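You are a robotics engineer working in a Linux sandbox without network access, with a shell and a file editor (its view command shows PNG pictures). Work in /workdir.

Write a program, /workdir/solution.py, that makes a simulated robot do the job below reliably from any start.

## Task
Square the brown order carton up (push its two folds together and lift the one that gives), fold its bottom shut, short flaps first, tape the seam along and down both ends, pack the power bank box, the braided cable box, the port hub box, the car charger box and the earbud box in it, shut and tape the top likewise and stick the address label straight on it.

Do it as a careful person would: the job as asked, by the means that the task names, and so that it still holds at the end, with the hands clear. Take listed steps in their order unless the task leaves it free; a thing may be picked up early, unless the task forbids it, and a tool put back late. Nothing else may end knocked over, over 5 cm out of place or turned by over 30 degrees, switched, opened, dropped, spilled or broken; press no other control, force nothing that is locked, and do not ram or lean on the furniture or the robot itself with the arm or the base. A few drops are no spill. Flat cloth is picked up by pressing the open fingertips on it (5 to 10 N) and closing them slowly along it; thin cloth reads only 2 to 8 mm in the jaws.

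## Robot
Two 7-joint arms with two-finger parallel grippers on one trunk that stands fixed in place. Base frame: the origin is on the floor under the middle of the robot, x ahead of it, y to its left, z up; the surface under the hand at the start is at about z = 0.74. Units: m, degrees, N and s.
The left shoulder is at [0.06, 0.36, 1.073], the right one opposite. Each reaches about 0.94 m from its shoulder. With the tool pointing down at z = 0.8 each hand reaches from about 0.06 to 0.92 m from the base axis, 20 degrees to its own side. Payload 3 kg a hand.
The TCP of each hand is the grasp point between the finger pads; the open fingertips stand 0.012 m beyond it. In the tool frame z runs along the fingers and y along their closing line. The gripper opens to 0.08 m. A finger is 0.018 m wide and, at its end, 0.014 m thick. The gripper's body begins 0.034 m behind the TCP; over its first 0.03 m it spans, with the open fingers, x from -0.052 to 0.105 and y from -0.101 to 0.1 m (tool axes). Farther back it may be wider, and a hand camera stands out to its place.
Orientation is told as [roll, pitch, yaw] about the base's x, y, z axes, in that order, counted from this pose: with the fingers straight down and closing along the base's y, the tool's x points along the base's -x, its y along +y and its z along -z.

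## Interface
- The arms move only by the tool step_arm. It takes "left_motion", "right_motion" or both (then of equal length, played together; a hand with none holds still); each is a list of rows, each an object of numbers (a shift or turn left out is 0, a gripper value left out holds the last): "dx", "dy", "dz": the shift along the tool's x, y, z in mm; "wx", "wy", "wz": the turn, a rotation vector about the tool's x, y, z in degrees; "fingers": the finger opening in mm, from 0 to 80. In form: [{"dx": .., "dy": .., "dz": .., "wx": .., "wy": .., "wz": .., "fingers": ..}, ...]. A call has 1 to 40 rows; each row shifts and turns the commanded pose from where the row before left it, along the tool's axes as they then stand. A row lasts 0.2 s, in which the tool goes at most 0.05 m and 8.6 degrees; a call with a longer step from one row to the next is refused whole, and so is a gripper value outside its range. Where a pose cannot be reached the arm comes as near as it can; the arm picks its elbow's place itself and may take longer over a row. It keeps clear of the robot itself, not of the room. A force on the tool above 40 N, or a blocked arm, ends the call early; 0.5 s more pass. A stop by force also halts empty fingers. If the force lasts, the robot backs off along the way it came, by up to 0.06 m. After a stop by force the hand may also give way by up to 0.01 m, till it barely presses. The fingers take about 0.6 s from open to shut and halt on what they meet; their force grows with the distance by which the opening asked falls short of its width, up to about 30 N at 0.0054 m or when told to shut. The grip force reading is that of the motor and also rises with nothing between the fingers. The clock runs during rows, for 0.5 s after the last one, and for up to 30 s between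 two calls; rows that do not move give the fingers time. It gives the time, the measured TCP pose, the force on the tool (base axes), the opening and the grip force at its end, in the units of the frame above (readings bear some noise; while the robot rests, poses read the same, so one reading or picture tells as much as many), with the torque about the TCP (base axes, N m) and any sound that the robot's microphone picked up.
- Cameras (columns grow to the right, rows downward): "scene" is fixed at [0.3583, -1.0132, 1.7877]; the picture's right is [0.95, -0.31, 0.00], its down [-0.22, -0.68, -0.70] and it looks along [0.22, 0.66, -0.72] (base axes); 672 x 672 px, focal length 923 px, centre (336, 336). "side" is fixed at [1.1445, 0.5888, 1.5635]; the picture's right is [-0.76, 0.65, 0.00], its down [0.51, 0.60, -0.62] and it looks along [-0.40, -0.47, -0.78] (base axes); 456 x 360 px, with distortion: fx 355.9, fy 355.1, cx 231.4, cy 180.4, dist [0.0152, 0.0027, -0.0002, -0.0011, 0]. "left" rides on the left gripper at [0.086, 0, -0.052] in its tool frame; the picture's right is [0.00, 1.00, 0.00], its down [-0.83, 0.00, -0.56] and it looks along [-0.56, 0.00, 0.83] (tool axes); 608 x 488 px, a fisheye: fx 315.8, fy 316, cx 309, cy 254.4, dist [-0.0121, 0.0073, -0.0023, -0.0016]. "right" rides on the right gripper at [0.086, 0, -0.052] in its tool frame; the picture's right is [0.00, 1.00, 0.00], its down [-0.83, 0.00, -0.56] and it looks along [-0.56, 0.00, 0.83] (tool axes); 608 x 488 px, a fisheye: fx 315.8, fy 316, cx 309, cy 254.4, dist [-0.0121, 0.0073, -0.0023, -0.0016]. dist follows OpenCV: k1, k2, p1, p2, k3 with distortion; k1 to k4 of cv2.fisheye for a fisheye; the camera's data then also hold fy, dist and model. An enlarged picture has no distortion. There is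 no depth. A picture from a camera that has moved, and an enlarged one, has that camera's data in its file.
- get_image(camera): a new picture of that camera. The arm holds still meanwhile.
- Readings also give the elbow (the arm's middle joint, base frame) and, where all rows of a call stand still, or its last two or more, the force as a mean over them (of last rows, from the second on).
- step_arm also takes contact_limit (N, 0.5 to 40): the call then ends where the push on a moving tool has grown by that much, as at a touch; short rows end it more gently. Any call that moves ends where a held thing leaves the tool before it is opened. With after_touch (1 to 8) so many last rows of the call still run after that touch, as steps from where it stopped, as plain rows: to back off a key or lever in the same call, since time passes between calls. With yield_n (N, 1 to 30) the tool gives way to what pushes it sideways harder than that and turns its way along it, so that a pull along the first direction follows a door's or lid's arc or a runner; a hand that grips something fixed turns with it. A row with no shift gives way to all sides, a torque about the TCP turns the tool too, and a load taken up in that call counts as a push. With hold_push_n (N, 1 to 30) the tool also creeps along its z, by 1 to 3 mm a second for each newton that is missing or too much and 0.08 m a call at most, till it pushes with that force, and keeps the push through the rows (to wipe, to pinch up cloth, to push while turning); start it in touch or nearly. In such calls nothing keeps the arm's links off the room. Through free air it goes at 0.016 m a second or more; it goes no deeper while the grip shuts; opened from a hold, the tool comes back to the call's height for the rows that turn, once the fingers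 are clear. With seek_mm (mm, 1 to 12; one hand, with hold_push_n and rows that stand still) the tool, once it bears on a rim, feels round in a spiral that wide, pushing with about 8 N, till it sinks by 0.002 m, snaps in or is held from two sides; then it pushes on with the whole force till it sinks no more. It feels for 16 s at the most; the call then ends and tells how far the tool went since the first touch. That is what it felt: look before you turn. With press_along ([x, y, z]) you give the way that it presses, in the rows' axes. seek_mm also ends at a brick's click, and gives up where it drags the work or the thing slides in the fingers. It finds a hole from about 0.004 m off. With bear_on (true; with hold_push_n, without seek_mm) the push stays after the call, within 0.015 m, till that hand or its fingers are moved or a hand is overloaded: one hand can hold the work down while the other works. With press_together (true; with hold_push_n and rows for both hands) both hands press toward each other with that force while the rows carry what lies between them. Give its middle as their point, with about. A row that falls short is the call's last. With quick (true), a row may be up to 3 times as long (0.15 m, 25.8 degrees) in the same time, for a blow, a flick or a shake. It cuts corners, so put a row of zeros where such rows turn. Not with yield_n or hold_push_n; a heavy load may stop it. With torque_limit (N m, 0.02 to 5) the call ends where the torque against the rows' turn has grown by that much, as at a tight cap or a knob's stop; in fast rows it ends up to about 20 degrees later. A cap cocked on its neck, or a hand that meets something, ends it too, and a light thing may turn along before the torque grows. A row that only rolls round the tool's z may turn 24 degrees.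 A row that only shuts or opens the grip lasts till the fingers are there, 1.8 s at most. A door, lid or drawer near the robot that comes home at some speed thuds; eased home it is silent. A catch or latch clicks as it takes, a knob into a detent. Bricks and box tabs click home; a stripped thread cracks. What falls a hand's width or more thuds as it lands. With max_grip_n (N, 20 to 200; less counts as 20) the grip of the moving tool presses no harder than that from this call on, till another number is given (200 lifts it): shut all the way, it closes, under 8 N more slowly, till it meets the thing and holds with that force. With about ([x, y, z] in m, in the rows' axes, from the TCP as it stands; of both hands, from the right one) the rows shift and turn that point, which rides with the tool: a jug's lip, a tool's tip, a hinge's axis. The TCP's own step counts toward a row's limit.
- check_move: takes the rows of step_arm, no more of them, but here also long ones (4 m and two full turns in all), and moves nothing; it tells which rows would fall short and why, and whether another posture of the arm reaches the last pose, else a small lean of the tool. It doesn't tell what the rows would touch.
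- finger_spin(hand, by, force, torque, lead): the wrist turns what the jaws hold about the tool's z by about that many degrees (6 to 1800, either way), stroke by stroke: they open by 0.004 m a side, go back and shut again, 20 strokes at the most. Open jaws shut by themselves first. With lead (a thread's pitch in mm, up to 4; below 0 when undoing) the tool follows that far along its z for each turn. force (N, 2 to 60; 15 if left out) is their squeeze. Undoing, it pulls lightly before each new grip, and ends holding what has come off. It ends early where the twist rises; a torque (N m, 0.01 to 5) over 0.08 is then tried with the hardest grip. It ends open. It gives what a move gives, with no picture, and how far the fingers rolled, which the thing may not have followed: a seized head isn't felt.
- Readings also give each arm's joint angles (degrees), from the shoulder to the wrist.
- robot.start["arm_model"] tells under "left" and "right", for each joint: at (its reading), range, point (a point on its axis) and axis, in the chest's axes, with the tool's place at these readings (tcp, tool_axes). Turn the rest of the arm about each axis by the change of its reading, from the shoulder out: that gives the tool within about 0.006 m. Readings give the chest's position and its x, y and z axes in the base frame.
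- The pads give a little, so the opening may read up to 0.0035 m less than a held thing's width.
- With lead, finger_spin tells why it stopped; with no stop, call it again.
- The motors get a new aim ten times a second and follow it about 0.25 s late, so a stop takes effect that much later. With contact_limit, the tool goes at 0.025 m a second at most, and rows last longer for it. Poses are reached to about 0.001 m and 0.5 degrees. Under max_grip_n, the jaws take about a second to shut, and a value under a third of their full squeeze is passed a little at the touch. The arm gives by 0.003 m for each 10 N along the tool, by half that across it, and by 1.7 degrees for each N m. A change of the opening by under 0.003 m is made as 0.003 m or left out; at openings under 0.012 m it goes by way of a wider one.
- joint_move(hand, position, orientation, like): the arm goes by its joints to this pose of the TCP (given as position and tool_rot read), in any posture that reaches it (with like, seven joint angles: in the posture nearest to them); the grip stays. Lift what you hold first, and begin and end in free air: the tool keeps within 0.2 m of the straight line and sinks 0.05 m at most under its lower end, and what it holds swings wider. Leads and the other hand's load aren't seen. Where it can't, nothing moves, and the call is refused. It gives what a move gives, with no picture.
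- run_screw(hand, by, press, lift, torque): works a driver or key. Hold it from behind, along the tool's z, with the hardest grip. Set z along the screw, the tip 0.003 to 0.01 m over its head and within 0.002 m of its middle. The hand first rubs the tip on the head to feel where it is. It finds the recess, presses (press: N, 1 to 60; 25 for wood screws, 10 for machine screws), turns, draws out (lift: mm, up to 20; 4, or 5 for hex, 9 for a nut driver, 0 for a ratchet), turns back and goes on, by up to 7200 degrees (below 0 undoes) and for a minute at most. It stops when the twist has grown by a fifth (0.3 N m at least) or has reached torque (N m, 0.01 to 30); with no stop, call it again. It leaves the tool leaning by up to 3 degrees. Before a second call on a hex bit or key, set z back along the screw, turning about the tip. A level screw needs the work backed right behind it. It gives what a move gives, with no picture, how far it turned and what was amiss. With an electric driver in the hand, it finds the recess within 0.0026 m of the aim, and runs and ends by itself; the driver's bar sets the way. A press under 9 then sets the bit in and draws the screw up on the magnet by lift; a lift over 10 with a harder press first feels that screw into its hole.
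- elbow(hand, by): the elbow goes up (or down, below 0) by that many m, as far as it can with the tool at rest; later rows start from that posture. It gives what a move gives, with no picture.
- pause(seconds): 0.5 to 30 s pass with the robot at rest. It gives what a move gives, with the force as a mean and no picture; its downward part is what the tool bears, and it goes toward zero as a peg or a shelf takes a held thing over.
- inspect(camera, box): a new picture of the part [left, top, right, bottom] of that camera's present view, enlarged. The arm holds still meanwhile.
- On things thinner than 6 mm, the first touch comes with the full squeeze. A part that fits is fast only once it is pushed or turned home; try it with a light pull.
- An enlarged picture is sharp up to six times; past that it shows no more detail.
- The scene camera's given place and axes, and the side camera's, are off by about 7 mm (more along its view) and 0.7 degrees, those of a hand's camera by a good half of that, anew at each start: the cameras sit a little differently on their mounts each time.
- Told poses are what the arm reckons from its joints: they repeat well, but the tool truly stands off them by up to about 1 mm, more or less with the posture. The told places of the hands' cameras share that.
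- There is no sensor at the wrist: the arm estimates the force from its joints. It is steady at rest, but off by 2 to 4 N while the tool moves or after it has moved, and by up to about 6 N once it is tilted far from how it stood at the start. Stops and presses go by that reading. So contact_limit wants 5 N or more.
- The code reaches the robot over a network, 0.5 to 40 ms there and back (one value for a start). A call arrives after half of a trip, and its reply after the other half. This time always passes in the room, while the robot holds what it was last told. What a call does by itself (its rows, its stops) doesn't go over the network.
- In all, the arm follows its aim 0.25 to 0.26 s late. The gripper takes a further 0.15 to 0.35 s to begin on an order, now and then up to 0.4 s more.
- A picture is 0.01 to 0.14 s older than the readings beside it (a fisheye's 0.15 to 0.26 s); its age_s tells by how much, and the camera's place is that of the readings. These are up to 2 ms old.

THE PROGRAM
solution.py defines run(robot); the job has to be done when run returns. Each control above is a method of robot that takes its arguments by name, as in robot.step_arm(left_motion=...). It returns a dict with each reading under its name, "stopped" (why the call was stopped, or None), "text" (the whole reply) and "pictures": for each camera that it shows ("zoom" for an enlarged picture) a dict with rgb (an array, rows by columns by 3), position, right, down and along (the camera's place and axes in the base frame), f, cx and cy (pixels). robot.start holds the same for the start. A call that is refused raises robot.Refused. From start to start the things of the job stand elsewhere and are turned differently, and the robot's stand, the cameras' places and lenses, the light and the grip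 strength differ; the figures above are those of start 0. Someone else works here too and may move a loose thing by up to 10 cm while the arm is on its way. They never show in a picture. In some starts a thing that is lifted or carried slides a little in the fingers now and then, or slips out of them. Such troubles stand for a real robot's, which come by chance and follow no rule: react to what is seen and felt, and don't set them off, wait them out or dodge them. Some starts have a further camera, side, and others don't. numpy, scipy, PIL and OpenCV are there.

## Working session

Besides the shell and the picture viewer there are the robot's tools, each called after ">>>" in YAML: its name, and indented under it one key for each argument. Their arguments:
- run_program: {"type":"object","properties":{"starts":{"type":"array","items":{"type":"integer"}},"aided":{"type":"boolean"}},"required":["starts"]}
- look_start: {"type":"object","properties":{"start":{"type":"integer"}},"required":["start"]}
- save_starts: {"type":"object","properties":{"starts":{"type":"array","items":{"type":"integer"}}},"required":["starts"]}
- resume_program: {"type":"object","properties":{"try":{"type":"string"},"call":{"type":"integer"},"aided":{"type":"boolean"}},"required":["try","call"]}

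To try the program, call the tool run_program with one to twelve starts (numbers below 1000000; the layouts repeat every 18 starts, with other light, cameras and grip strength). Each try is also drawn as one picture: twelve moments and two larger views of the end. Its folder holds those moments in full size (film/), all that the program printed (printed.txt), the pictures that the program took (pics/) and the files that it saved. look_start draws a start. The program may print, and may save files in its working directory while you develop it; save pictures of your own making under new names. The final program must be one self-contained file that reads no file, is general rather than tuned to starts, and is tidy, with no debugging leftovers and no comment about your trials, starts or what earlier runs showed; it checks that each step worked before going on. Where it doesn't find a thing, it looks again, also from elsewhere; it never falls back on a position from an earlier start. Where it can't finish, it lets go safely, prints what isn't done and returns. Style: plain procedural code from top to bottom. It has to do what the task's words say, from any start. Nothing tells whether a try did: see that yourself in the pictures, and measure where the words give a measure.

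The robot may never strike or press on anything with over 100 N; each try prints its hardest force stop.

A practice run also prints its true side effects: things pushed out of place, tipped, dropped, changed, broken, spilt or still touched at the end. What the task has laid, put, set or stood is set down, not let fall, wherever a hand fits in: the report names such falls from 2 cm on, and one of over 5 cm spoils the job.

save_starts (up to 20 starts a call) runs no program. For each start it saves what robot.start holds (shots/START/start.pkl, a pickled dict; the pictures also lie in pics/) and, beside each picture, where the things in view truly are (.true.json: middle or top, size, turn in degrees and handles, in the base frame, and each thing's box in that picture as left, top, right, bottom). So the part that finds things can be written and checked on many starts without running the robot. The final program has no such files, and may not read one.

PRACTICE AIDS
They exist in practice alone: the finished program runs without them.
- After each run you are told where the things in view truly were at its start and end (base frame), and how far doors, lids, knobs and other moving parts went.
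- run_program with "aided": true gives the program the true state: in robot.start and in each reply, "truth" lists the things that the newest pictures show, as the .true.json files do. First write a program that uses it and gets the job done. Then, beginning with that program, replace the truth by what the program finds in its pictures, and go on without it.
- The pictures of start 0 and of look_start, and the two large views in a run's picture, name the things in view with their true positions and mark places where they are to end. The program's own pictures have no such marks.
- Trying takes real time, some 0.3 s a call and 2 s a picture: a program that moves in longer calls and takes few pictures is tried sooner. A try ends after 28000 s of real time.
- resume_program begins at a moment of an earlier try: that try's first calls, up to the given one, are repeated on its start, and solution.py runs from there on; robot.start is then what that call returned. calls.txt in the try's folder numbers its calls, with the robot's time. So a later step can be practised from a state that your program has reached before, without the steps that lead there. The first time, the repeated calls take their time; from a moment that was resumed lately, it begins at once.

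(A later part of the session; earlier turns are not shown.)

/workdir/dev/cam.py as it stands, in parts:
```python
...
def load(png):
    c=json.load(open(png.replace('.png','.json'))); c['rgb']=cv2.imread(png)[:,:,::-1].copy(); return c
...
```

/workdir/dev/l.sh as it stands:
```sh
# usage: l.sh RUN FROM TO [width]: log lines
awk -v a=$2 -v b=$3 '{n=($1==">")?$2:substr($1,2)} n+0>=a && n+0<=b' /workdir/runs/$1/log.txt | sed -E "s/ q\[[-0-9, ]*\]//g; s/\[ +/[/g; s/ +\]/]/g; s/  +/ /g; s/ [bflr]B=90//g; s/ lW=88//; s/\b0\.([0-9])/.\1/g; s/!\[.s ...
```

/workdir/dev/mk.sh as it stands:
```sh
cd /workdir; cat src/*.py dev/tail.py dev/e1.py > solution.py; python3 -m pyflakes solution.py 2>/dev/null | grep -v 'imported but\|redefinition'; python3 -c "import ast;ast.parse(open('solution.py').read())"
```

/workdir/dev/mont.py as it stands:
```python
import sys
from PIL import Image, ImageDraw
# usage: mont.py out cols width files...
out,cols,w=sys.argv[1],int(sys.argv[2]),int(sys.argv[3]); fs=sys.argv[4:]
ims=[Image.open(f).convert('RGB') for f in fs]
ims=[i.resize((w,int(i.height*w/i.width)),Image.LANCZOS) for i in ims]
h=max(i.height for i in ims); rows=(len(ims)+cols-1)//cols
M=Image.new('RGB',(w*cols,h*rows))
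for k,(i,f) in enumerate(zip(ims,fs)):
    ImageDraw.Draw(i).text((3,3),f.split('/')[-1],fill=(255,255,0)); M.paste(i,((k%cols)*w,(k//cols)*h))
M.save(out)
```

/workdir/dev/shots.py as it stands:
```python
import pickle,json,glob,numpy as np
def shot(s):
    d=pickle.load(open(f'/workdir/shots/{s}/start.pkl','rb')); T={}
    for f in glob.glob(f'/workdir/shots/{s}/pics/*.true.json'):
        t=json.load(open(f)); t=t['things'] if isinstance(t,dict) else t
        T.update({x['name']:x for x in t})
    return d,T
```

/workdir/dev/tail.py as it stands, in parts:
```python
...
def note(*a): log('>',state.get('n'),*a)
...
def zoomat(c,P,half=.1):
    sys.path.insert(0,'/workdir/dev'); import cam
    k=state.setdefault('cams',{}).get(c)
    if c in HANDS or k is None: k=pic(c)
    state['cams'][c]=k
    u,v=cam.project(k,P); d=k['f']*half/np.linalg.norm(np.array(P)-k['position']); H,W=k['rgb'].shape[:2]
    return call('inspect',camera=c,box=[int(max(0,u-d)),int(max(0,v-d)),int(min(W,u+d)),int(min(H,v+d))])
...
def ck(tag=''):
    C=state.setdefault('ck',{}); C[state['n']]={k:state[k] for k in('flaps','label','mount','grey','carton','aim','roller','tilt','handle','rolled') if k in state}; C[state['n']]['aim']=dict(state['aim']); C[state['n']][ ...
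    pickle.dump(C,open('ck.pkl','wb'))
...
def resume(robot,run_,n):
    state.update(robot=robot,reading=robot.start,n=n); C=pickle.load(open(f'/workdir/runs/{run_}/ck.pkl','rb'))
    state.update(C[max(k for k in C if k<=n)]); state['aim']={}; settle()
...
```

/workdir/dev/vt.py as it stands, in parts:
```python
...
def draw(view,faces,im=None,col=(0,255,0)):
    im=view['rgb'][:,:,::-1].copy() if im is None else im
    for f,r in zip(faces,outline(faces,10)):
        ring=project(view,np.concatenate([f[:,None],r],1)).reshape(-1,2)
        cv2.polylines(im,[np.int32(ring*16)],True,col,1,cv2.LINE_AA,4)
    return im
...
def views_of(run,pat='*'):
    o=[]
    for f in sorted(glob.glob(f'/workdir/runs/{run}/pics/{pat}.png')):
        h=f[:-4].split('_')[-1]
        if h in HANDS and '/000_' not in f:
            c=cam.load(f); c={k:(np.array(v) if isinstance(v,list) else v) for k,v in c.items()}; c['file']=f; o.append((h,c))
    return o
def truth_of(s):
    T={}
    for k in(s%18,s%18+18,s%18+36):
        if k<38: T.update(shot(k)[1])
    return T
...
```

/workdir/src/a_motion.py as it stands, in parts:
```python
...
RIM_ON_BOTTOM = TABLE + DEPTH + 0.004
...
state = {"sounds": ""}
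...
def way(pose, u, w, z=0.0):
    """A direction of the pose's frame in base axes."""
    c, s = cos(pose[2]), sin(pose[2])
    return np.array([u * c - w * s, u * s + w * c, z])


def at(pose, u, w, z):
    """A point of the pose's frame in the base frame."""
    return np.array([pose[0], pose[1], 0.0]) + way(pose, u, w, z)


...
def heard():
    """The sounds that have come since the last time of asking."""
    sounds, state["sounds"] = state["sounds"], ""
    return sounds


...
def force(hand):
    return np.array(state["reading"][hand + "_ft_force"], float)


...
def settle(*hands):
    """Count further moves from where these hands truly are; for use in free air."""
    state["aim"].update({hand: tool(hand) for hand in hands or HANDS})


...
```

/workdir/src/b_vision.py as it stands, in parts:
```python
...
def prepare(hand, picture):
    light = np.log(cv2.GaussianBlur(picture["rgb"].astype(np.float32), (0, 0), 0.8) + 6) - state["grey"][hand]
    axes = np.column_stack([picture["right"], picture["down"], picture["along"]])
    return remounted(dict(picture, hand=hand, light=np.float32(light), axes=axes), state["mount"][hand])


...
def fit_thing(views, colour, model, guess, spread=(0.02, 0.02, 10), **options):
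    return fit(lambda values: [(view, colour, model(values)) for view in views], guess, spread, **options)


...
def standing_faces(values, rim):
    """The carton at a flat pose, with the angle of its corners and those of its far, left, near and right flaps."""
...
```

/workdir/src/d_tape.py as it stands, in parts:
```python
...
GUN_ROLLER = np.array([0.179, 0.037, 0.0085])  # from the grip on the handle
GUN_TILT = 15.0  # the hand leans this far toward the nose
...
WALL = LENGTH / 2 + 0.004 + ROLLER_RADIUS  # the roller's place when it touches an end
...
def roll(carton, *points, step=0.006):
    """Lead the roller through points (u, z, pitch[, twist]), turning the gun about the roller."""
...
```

```bash
cd /workdir; F='s/ [bflr][W]=-?[0-9]+//g; s/ [lr]T=-?[0-9]+//g'; sh dev/l.sh 090_start0 253 296 130 | sed -E "$F" | grep -v 'look:\|press:'; ls runs/090_start0/pics/*.png | sed -n '45,62p' | xargs -n1 basename | tr '\n' ' '; python3 - <<'E'
exec(open('/workdir/dev/vt.py').read())
for s in range(12):
    T=truth_of(s); print(s,*[f"{n.split()[-1][:4]}({T[n]['centre'][0]:.3f},{T[n]['centre'][1]:.3f},{T[n]['yaw']:.0f})" for n in('port hub box','address label','red tape gun') if n in T],T.get('label feeder',{}).get('size'), np.array(shot(s)[0]['chest position']))
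E
```

```text
> 253 see [.656 .026 1.21] err [.1 .4 .2] 92 [-14. -37. -43. -42.] .96 bT=-38 fT=-39
#254 search:416 t501 L(0,-0,0)w80.0 [.72 .361 1.079] bT=-38 fT=-39
> 256 bank [.847 .296 -2.513] err [-.1 -.4 -.5] [.98, .41, .26, .36]
#257 close_in:430 t505 L(-1,-0,1)w80.0 [.816 .298 .88] bT=-38 fT=-39
> 259 bank [.846 .295 -1.119] err [-1.1 -1. .9] [1.0, .39, .29, .43]
#260 take_box:1233 t507 L(0,-0,0)w75.8 [.845 .296 .814] bT=-38 fT=-39
#261 take_box:1235 t509 L(-1,0,0)w75.8 [.845 .296 .79] bT=-38 fT=-39 !['row 7 (left hand): changed by as much as was asked'
> 261 FAILED the fingers landed on something
#262 back_off:236 t510 L(-2,0,0)w80.0 [.845 .296 .79] R(1,1,0)w80.0 [.621 -.279 1.158] bT=-38 fT=-39
#263 back_off:242 t511 L(-1,0,-1)w80.0 [.846 .296 .829] bT=-38 fT=-39
#264 back_off:242 t514 L(1,0,0)w80.0 [.72 .295 1.06] bT=-38 fT=-39
#265 back_off:242 t516 R(1,-0,-1)w80.0 [.62 -.279 1.199] bT=-38 fT=-39
#266 back_off:242 t516 R(-1,-0,1)w80.0 [.62 -.279 1.158] bT=-38 fT=-39
#267 go_home:221 t520 L(1,0,-3)w80.0 [.621 .278 1.16] R(1,-1,-1)w80.0 [.619 -.28 1.159] bT=-38 fT=-39
#268 go_home:221 t521 L(1,0,-3)w80.0 [.621 .278 1.16] R(1,-0,-1)w80.0 [.62 -.28 1.159] bT=-38 fT=-39
> 271 see [.656 .026 1.161] err [.1 .2 .2] 92 [-14. -38. -42. -43.] .96 bT=-38 fT=-39
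#272 see_packed:1298 t525 L(0,-0,-0)w80.0 [.657 .006 1.03] bT=-38 fT=-39
> 274 inside {}
> 274 found None
#275 search:416 t529 L(1,0,-1)w80.0 [.721 .357 1.08] bT=-38 fT=-39
> 277 bank [.795 .22 .955] err [-.3 -.4 -0.] [1.0, .42, .35, .38]
#278 drag_box:1206 t533 L(-0,0,0)w0.0 [.76 .218 .99] bT=-38 fT=-39
#279 drag:578 t534 L(-0,2,2)w0.0 [.806 .219 .865] bT=-48
#280 drag:580 t538 L(-1,2,1)w0.0 [.805 .218 .799] bT=-44 fT=-38
#287 drag:583 t544 L(1,-2,6)w0.0 [.806 .287 .791] bT=-38 fT=-38
#288 drag:584 t546 L(-2,1,-2)w0.0 [.806 .29 .856] bT=-38 fT=-38
#289 go_home:221 t548 L(2,-1,-1)w79.7 [.62 .28 1.16] R(-1,-1,0)w80.0 [.619 -.279 1.159] bT=-38 fT=-38
#290 go_home:228 t550 L(2,-0,-0)w79.7 [.62 .28 1.16] bT=-38 fT=-38
> 293 see [.614 -.036 -11.647] err [-.7 .8 .4] 92 [-14. -39. -42. -37.] .96 bT=-38 fT=-38
#294 search:416 t552 L(-1,1,-1)w79.7 [.72 .36 1.079] bT=-38 fT=-38
> 296 bank [.796 .29 3.339] err [-.3 -.3 .3] [.98, .42, .21, .24]
255_right.png 257_left.png 258_right.png 271_left.png 272_right.png 280_left.png 281_right.png 290_left.png 291_right.png 294_left.png 297_left.png 309_left.png 310_right.png 313_left.png 316_left.png 332_left.png 333_right.png 336_left.png 0 box(0.827,-0.249,-11) labe(0.817,-0.425,-60) gun(0.619,-0.400,93) None [0.0001 0.0002 1.0729]
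1 box(0.882,-0.191,2) labe(0.868,-0.394,-105) gun(0.625,-0.444,96) None [-0.      0.0001  1.073 ]
2 box(0.905,-0.258,9) labe(0.899,-0.394,-120) gun(0.627,-0.424,90) None [ 0.    -0.     1.073]
3 box(0.779,-0.251,-1) labe(0.784,-0.434,-105) gun(0.635,-0.422,90) None [0.0001 0.0001 1.073 ]
4 box(0.813,-0.274,-25) labe(0.886,-0.409,-81) gun(0.646,-0.438,82) None [0.0001 0.0001 1.073 ]
5 box(0.921,-0.282,7) labe(0.856,-0.418,-123) gun(0.625,-0.395,90) None [-0.0001  0.0001  1.0732]
6 box(0.920,-0.217,22) labe(0.799,-0.391,-98) gun(0.625,-0.417,93) None [-0.      0.0002  1.073 ]
7 box(0.799,-0.305,9) labe(0.937,-0.423,-88) gun(0.649,-0.419,86) None [0.0001 0.0001 1.0731]
8 box(0.806,-0.290,-18) labe(0.929,-0.370,-106) gun(0.652,-0.403,97) None [0.     0.0001 1.073 ]
9 box(0.898,-0.252,18) labe(0.939,-0.392,-76) gun(0.652,-0.457,88) None [-0.0001  0.      1.0729]
10 box(0.883,-0.160,-7) labe(0.797,-0.447,-111) gun(0.665,-0.444,89) None [-0.    -0.     1.073]
11 box(0.810,-0.280,1) labe(0.815,-0.405,-90) gun(0.646,-0.417,92) None [ 0.0001 -0.      1.073 ]
```

```bash
cd /workdir; cat > /tmp/t.py <<'E'
exec(open('/workdir/dev/vt.py').read()); import pickle
run='090_start0'; C=pickle.load(open(f'/workdir/runs/{run}/ck.pkl','rb')); state.update(C[499])
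V=views_of(run); num=[int(c['file'].split('/')[-1][:3]) for h,c in V]
pairs=[i for i in range(len(V)-1) if V[i][0]=='left' and V[i+1][0]=='right' and num[i+1]==num[i]+1]
i=pairs[-3]; views=[prepare(*V[i]),prepare(*V[i+1])]; ims=[]
for g in((60,-38,60,-38),(-8,-38,60,-38)):
    v,s=fit_thing(views,'brown',lambda x:standing_faces(x,RIM_ON_BOTTOM),[*state['carton'],90,*g],[.02,.02,8,3,10,10,10,10]); print(v,s)
    ims.append(np.hstack([cv2.resize(draw(w,standing_faces(v,RIM_ON_BOTTOM))[60:380,130:480],None,fx=1.4,fy=1.4) for w in views]))
cv2.imwrite('/tmp/m.png',np.hstack(ims))
E
python3 /tmp/t.py
```

```text
[  0.6723  -0.046  -31.8646  92.9093  61.4875 -38.9463  60.9061 -39.984 ] 0.8047337278106509
[  0.6723  -0.0462 -31.9087  93.0054   7.2044 -39.0263  60.9026 -39.6997] 0.8232044198895028
```

View /tmp/m.png

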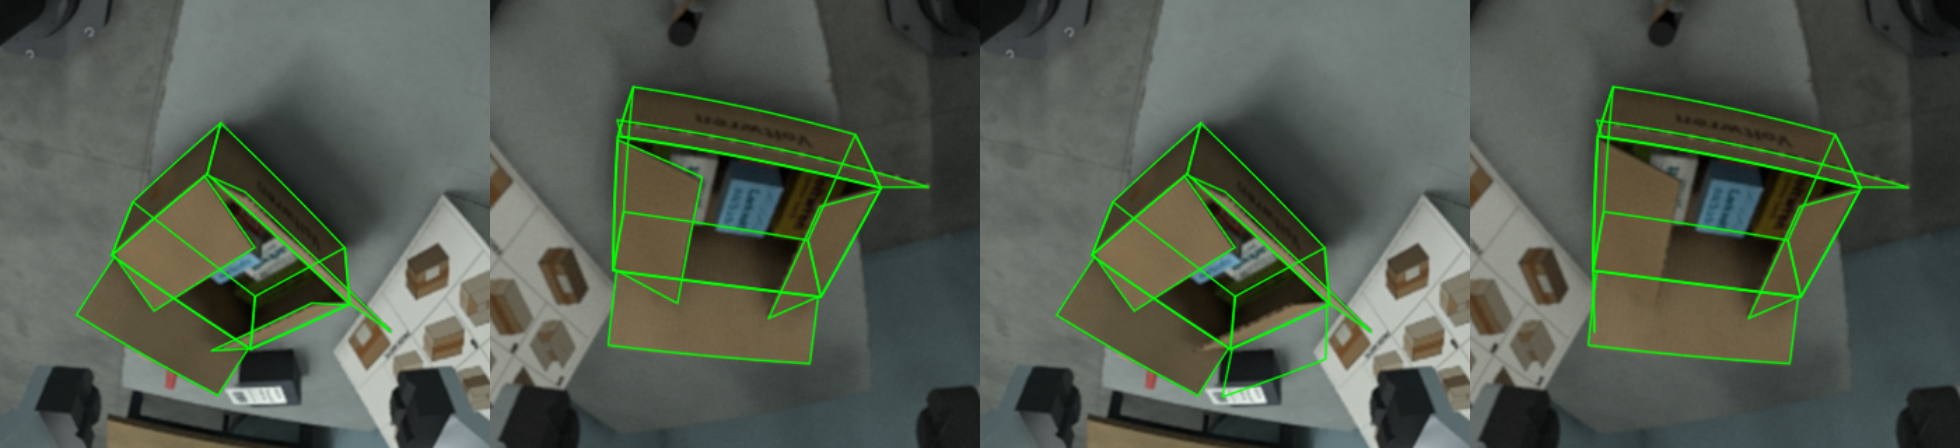

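```bash
cd /workdir; for s in 0 1 3 4 5 6 7; do echo -n "s$s: "; grep -A9 -m1 'tape_seam' runs/090_start$s/log.txt | tail -8 | sed -E 's/^#([0-9]+).* R(\([^)]*\))w([0-9.]+) \[ *[-0-9.]+ +[-0-9.]+ +([0-9.]+) *\][^!]*/\2w\3 \4/; s/!\[.heard: //; s/.\]$//' | tr '\n' ' '; grep -m1 handle runs/090_start$s/log.txt | grep '^>' | awk '{print $(NF-4)}'; echo; done; grep -m1 '^> [0-9]* handle' runs/090_start*/log.txt | sed -E 's/.*start([0-9]+).*\] ([0-9]+) \(.*/s\1 \2N/' | tr '\n' ' '
cat > dev/e1.py <<'E'
def main(robot):
    resume(robot,'090_start3',553); state.update(roller=GUN_ROLLER+[0,0,-.0019],tilt=GUN_TILT+.6); carton=state['carton']; top=RIM_ON_BOTTOM+.004
    state['rolled']=np.array([WALL + 0.03, top + 0.02, 55, 0])
    for low in(.05,.058,.066):
        roll(carton,(WALL+.015,top-low,70),step=.02); settle('right'); heard(); S=[]
        def go(*p):
            roll(carton,p,step=.003); S.append((round((top-p[1])*1000),p[3],round(float((force('right'))@way(carton,1,0))),round(force('right')[2]),heard().replace('heard: ','')))
        for tw in(0,4,7,9,11): go(WALL,top-low,70,tw)
        if low>.06:
            for c in('scene','side'): zoomat(c,at(carton,.15,0,.78),.07)
        for k in range(1,8): go(WALL,top-low+.003*k,70,11+.4*k)
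        go(WALL,top,70,19); go(WALL,top,70,0); go(WALL+.015,top,70,0)
        note(low,S)
E
sh dev/mk.sh
```

```text
s0: (4,-3,-8)w24.3 1.008 (4,-3,-7)w25.0 1.02rip (-0,0,-7)w21.8 1.071rip, rip, rip (-2,-0,-5)w21.8 1.071 (-0,0,-5)w21.8 1.141 (-1,0,-5)w21.8 1.138 (-0,0,-4)w21.8 1.135 (-0,0,-4)w21.8 1.133 30

s1: (5,-7,-5)w23.7 1.008 (6,-8,-6)w24.4 1.02rip (-1,-1,-4)w21.8 1.071rip, rip, rip (-0,-3,-4)w21.8 1.072 (-1,-3,-4)w21.8 1.14 (-2,-3,-3)w21.8 1.137 (-1,-2,-3)w21.8 1.136 (-1,-3,-3)w21.8 1.133 34

s3: (8,-5,-5)w23.2 1.007 (8,-5,-5)w23.9 1.018rip (-2,1,-5)w21.9 1.071rip, rip, rip (1,-0,-4)w21.9 1.07 (-0,-1,-4)w21.9 1.139 (0,-2,-4)w21.9 1.136 (1,-2,-4)w21.9 1.134 (-0,-0,-4)w21.9 1.131 43

s4: (8,-1,-1)w25.5 1.008 (8,-1,-4)w26.3 1.02rip (2,3,-3)w22.0 1.071rip, rip, rip (2,3,-3)w22.0 1.071 (2,3,-3)w22.0 1.14 (1,3,-3)w22.0 1.138 (2,3,-2)w22.0 1.135 (2,3,-2)w22.0 1.132 24

s5: (7,-6,-6)w23.0 1.008 (8,-7,-7)w23.8 1.02rip (1,-1,-7)w21.8 1.072rip, rip, rip (1,-1,-5)w21.8 1.071 (1,-2,-5)w21.8 1.14 (0,-2,-5)w21.8 1.138 (2,-1,-5)w21.8 1.135 (1,-1,-5)w21.8 1.132 44

s6: (7,-2,-6)w24.0 1.008 (8,-2,-7)w24.6 1.019rip (1,1,-6)w21.9 1.071rip, rip, rip (1,2,-6)w21.9 1.07 (2,2,-6)w21.9 1.14 (2,2,-6)w21.9 1.137 (2,2,-6)w21.9 1.134 (2,2,-5)w21.9 1.132 33

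s7: (6,-1,-2)w23.2 1.008 (7,-1,-4)w24.1 1.02rip (-1,2,-5)w22.0 1.072rip, rip, rip (-3,1,-1)w22.0 1.072 (1,0,-3)w22.0 1.14 (0,-0,-3)w22.0 1.137 (-1,0,-3)w22.0 1.135 (-1,1,-4)w22.0 1.132 44

s0 30N s1 34N s10 23N s3 43N s4 24N s5 44N s6 33N s7 44N 
```

>>> resume_program:
  try: "090_start3"
  call: 553
  aided: true

```text
start 3: the program ran to its end; ended at 1053 s after 52 calls; force stops 0; side effects: order carton back top is still touched; order carton front top is still touched; order gun is still touched; picture: runs/091_start3/film.png
truly, at the start (base frame, m): brown order carton middle [0.696, 0.085, 0.742], turned -87.0 degrees; power bank box middle [0.819, 0.278, 0.758], turned -3.0 degrees; brown order carton inside top [0.651, 0.083, 0.833], turned -87.0 degrees; braided cable box middle [0.884, 0.401, 0.753], turned 11.0 degrees; port hub box middle [0.779, -0.251, 0.754], turned -1.0 degrees; car charger box middle [0.679, 0.394, 0.758], turned -25.0 degrees; earbud box middle [0.647, 0.268, 0.759], turned 9.0 degrees; address label middle [0.784, -0.434, 0.815], turned -105.0 degrees; brown order carton back bottom flap middle [0.609, -0.099, 0.752], turned to 0.0 degrees (shut 90.0, open 0.0); brown order carton left bottom flap middle [0.602, 0.121, 0.749], turned to 0.0 degrees (shut 90.0, open 0.0); brown order carton back wall middle [0.705, -0.095, 0.752], turned to 178.0 degrees (shut 90.0, open 0.0); brown order carton left wall middle [0.694, 0.125, 0.749], turned to 2.0 degrees (shut 90.0, open 0.0); brown order carton front bottom flap middle [0.6, 0.08, 0.742], turned to 0.0 degrees (shut 90.0, open 0.0); red tape gun middle [0.635, -0.422, 0.769], turned 90.0 degrees; brown order carton left top flap middle [0.786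, 0.13, 0.749], turned to 0.0 degrees (shut 90.0, open 0.0); brown order carton back top flap middle [0.801, -0.09, 0.752], turned to 0.0 degrees (shut 90.0, open 0.0)
truly, at the end (base frame, m): brown order carton middle [0.629, -0.123, 0.792], turned 150.0 degrees; power bank box middle [0.583, -0.002, 0.765], turned 60.0 degrees; brown order carton inside top [0.675, -0.043, 0.748], turned 150.0 degrees; braided cable box middle [0.755, -0.105, 0.76], turned 61.0 degrees; port hub box middle [0.721, -0.062, 0.761], turned -119.0 degrees; car charger box middle [0.652, -0.043, 0.761], turned 60.0 degrees; earbud box middle [0.652, -0.043, 0.798], turned 60.0 degrees; address label middle [0.784, -0.434, 0.815], turned -105.0 degrees; brown order carton right top flap middle [0.598, 0.003, 0.839], turned to 90.0 degrees (shut 90.0, open 0.0); red tape gun middle [0.911, -0.177, 0.933], turned 138.0 degrees; brown order carton right wall middle [0.558, 0.024, 0.792], turned to 87.9 degrees (shut 90.0, open 0.0); brown order carton back top flap middle [0.692, 0.0, 0.843], turned to 90.3 degrees (shut 90.0, open 0.0); brown order carton front top flap middle [0.652, -0.083, 0.843], turned to 90.3 degrees (shut 90.0, open 0.0); brown order carton back wall middle [0.715, 0.04, 0.792], turned to 92.1 degrees (shut 90.0, open 0.0); brown order carton back bottom flap middle [0.692, 0.0, 0.742], turned to 90.0 degrees (shut 90.0, open 0.0); brown order carton front bottom flap middle [0.652, -0.083, 0.742], turned to 90.0 degrees (shut 90.0, open 0.0)
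truly, parts that move: brown order carton back bottom flap turns from 90 (shut) to 0 (open) degrees: 0 at the start, -71.7 to 90.3 on the way, 90 at the end; brown order carton left bottom flap turns from 90 (shut) to 0 (open) degrees: 0 at the start, 0 to 105.6 on the way, 89.7 at the end; brown order carton back wall turns from 90 (shut) to 0 (open) degrees: 178 at the start, 49.2 to 178 on the way, 92.1 at the end; brown order carton left wall turns from 90 (shut) to 0 (open) degrees: 2 at the start, 2 to 130.8 on the way, 87.9 at the end; brown order carton front bottom flap turns from 90 (shut) to 0 (open) degrees: 0 at the start, -72.1 to 90.3 on the way, 90 at the end; brown order carton left top flap turns from 90 (shut) to 0 (open) degrees: 0 at the start, -31.5 to 98.8 on the way, 90 at the end; brown order carton back top flap turns from 90 (shut) to 0 (open) degrees: 0 at the start, -70 to 90.3 on the way, 90.3 at the end; brown order carton front top flap turns from 90 (shut) to 0 (open) degrees: 0 at the start, -70.8 to 90.3 on the way, 90.3 at the end
```

```bash
cd /workdir; grep '^>' runs/091_start3/log.txt | sed "s/, ''//g; s/, /,/g"; python3 dev/mont.py /tmp/m.png 2 600 $(ls runs/091_start3/pics/*zoom.png | tail -2)
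```

```text
> 569 0.05 [(50,0,0,-3),(50,4,6,-4,'rip'),(50,7,7,-4),(50,9,8,-4),(50,11,10,-3),(47,11.4,11,-5),(44,11.8,9,-4,'rip'),(41,12.2,10,-6),(38,12.6,7,-5),(35,13.0,9,-4),(32,13.4,9,-4),(29,13.8,8,-4),(0,19,0,-6,'rip,rip'),(0,0,-1,-4),(0,0,0,-4)]
> 585 0.058 [(58,0,0,-4),(58,4,8,-4,'rip'),(58,7,9,-5),(58,9,8,-4),(58,11,10,-2),(55,11.4,8,-4),(52,11.8,9,-4,'snap,rip'),(49,12.2,7,-4),(46,12.6,8,-6),(43,13.0,7,-5),(40,13.4,11,-5,'rip'),(37,13.8,11,-5),(0,19,-1,-4,'rip,rip'),(0,0,0,-4),(0,0,-1,-5)]
> 605 0.066 [(66,0,0,-4),(66,4,6,-5,'rip'),(66,7,6,-4),(66,9,8,-6),(66,11,9,-5),(63,11.4,11,-3,'rip'),(60,11.8,7,-5),(57,12.2,9,-4),(54,12.6,8,-6),(51,13.0,11,-6),(48,13.4,10,-5,'snap,rip'),(45,13.8,9,-6),(0,19,1,-3,'rip,rip'),(0,0,1,-2,'rip'),(0,0,-1,-3)]
```

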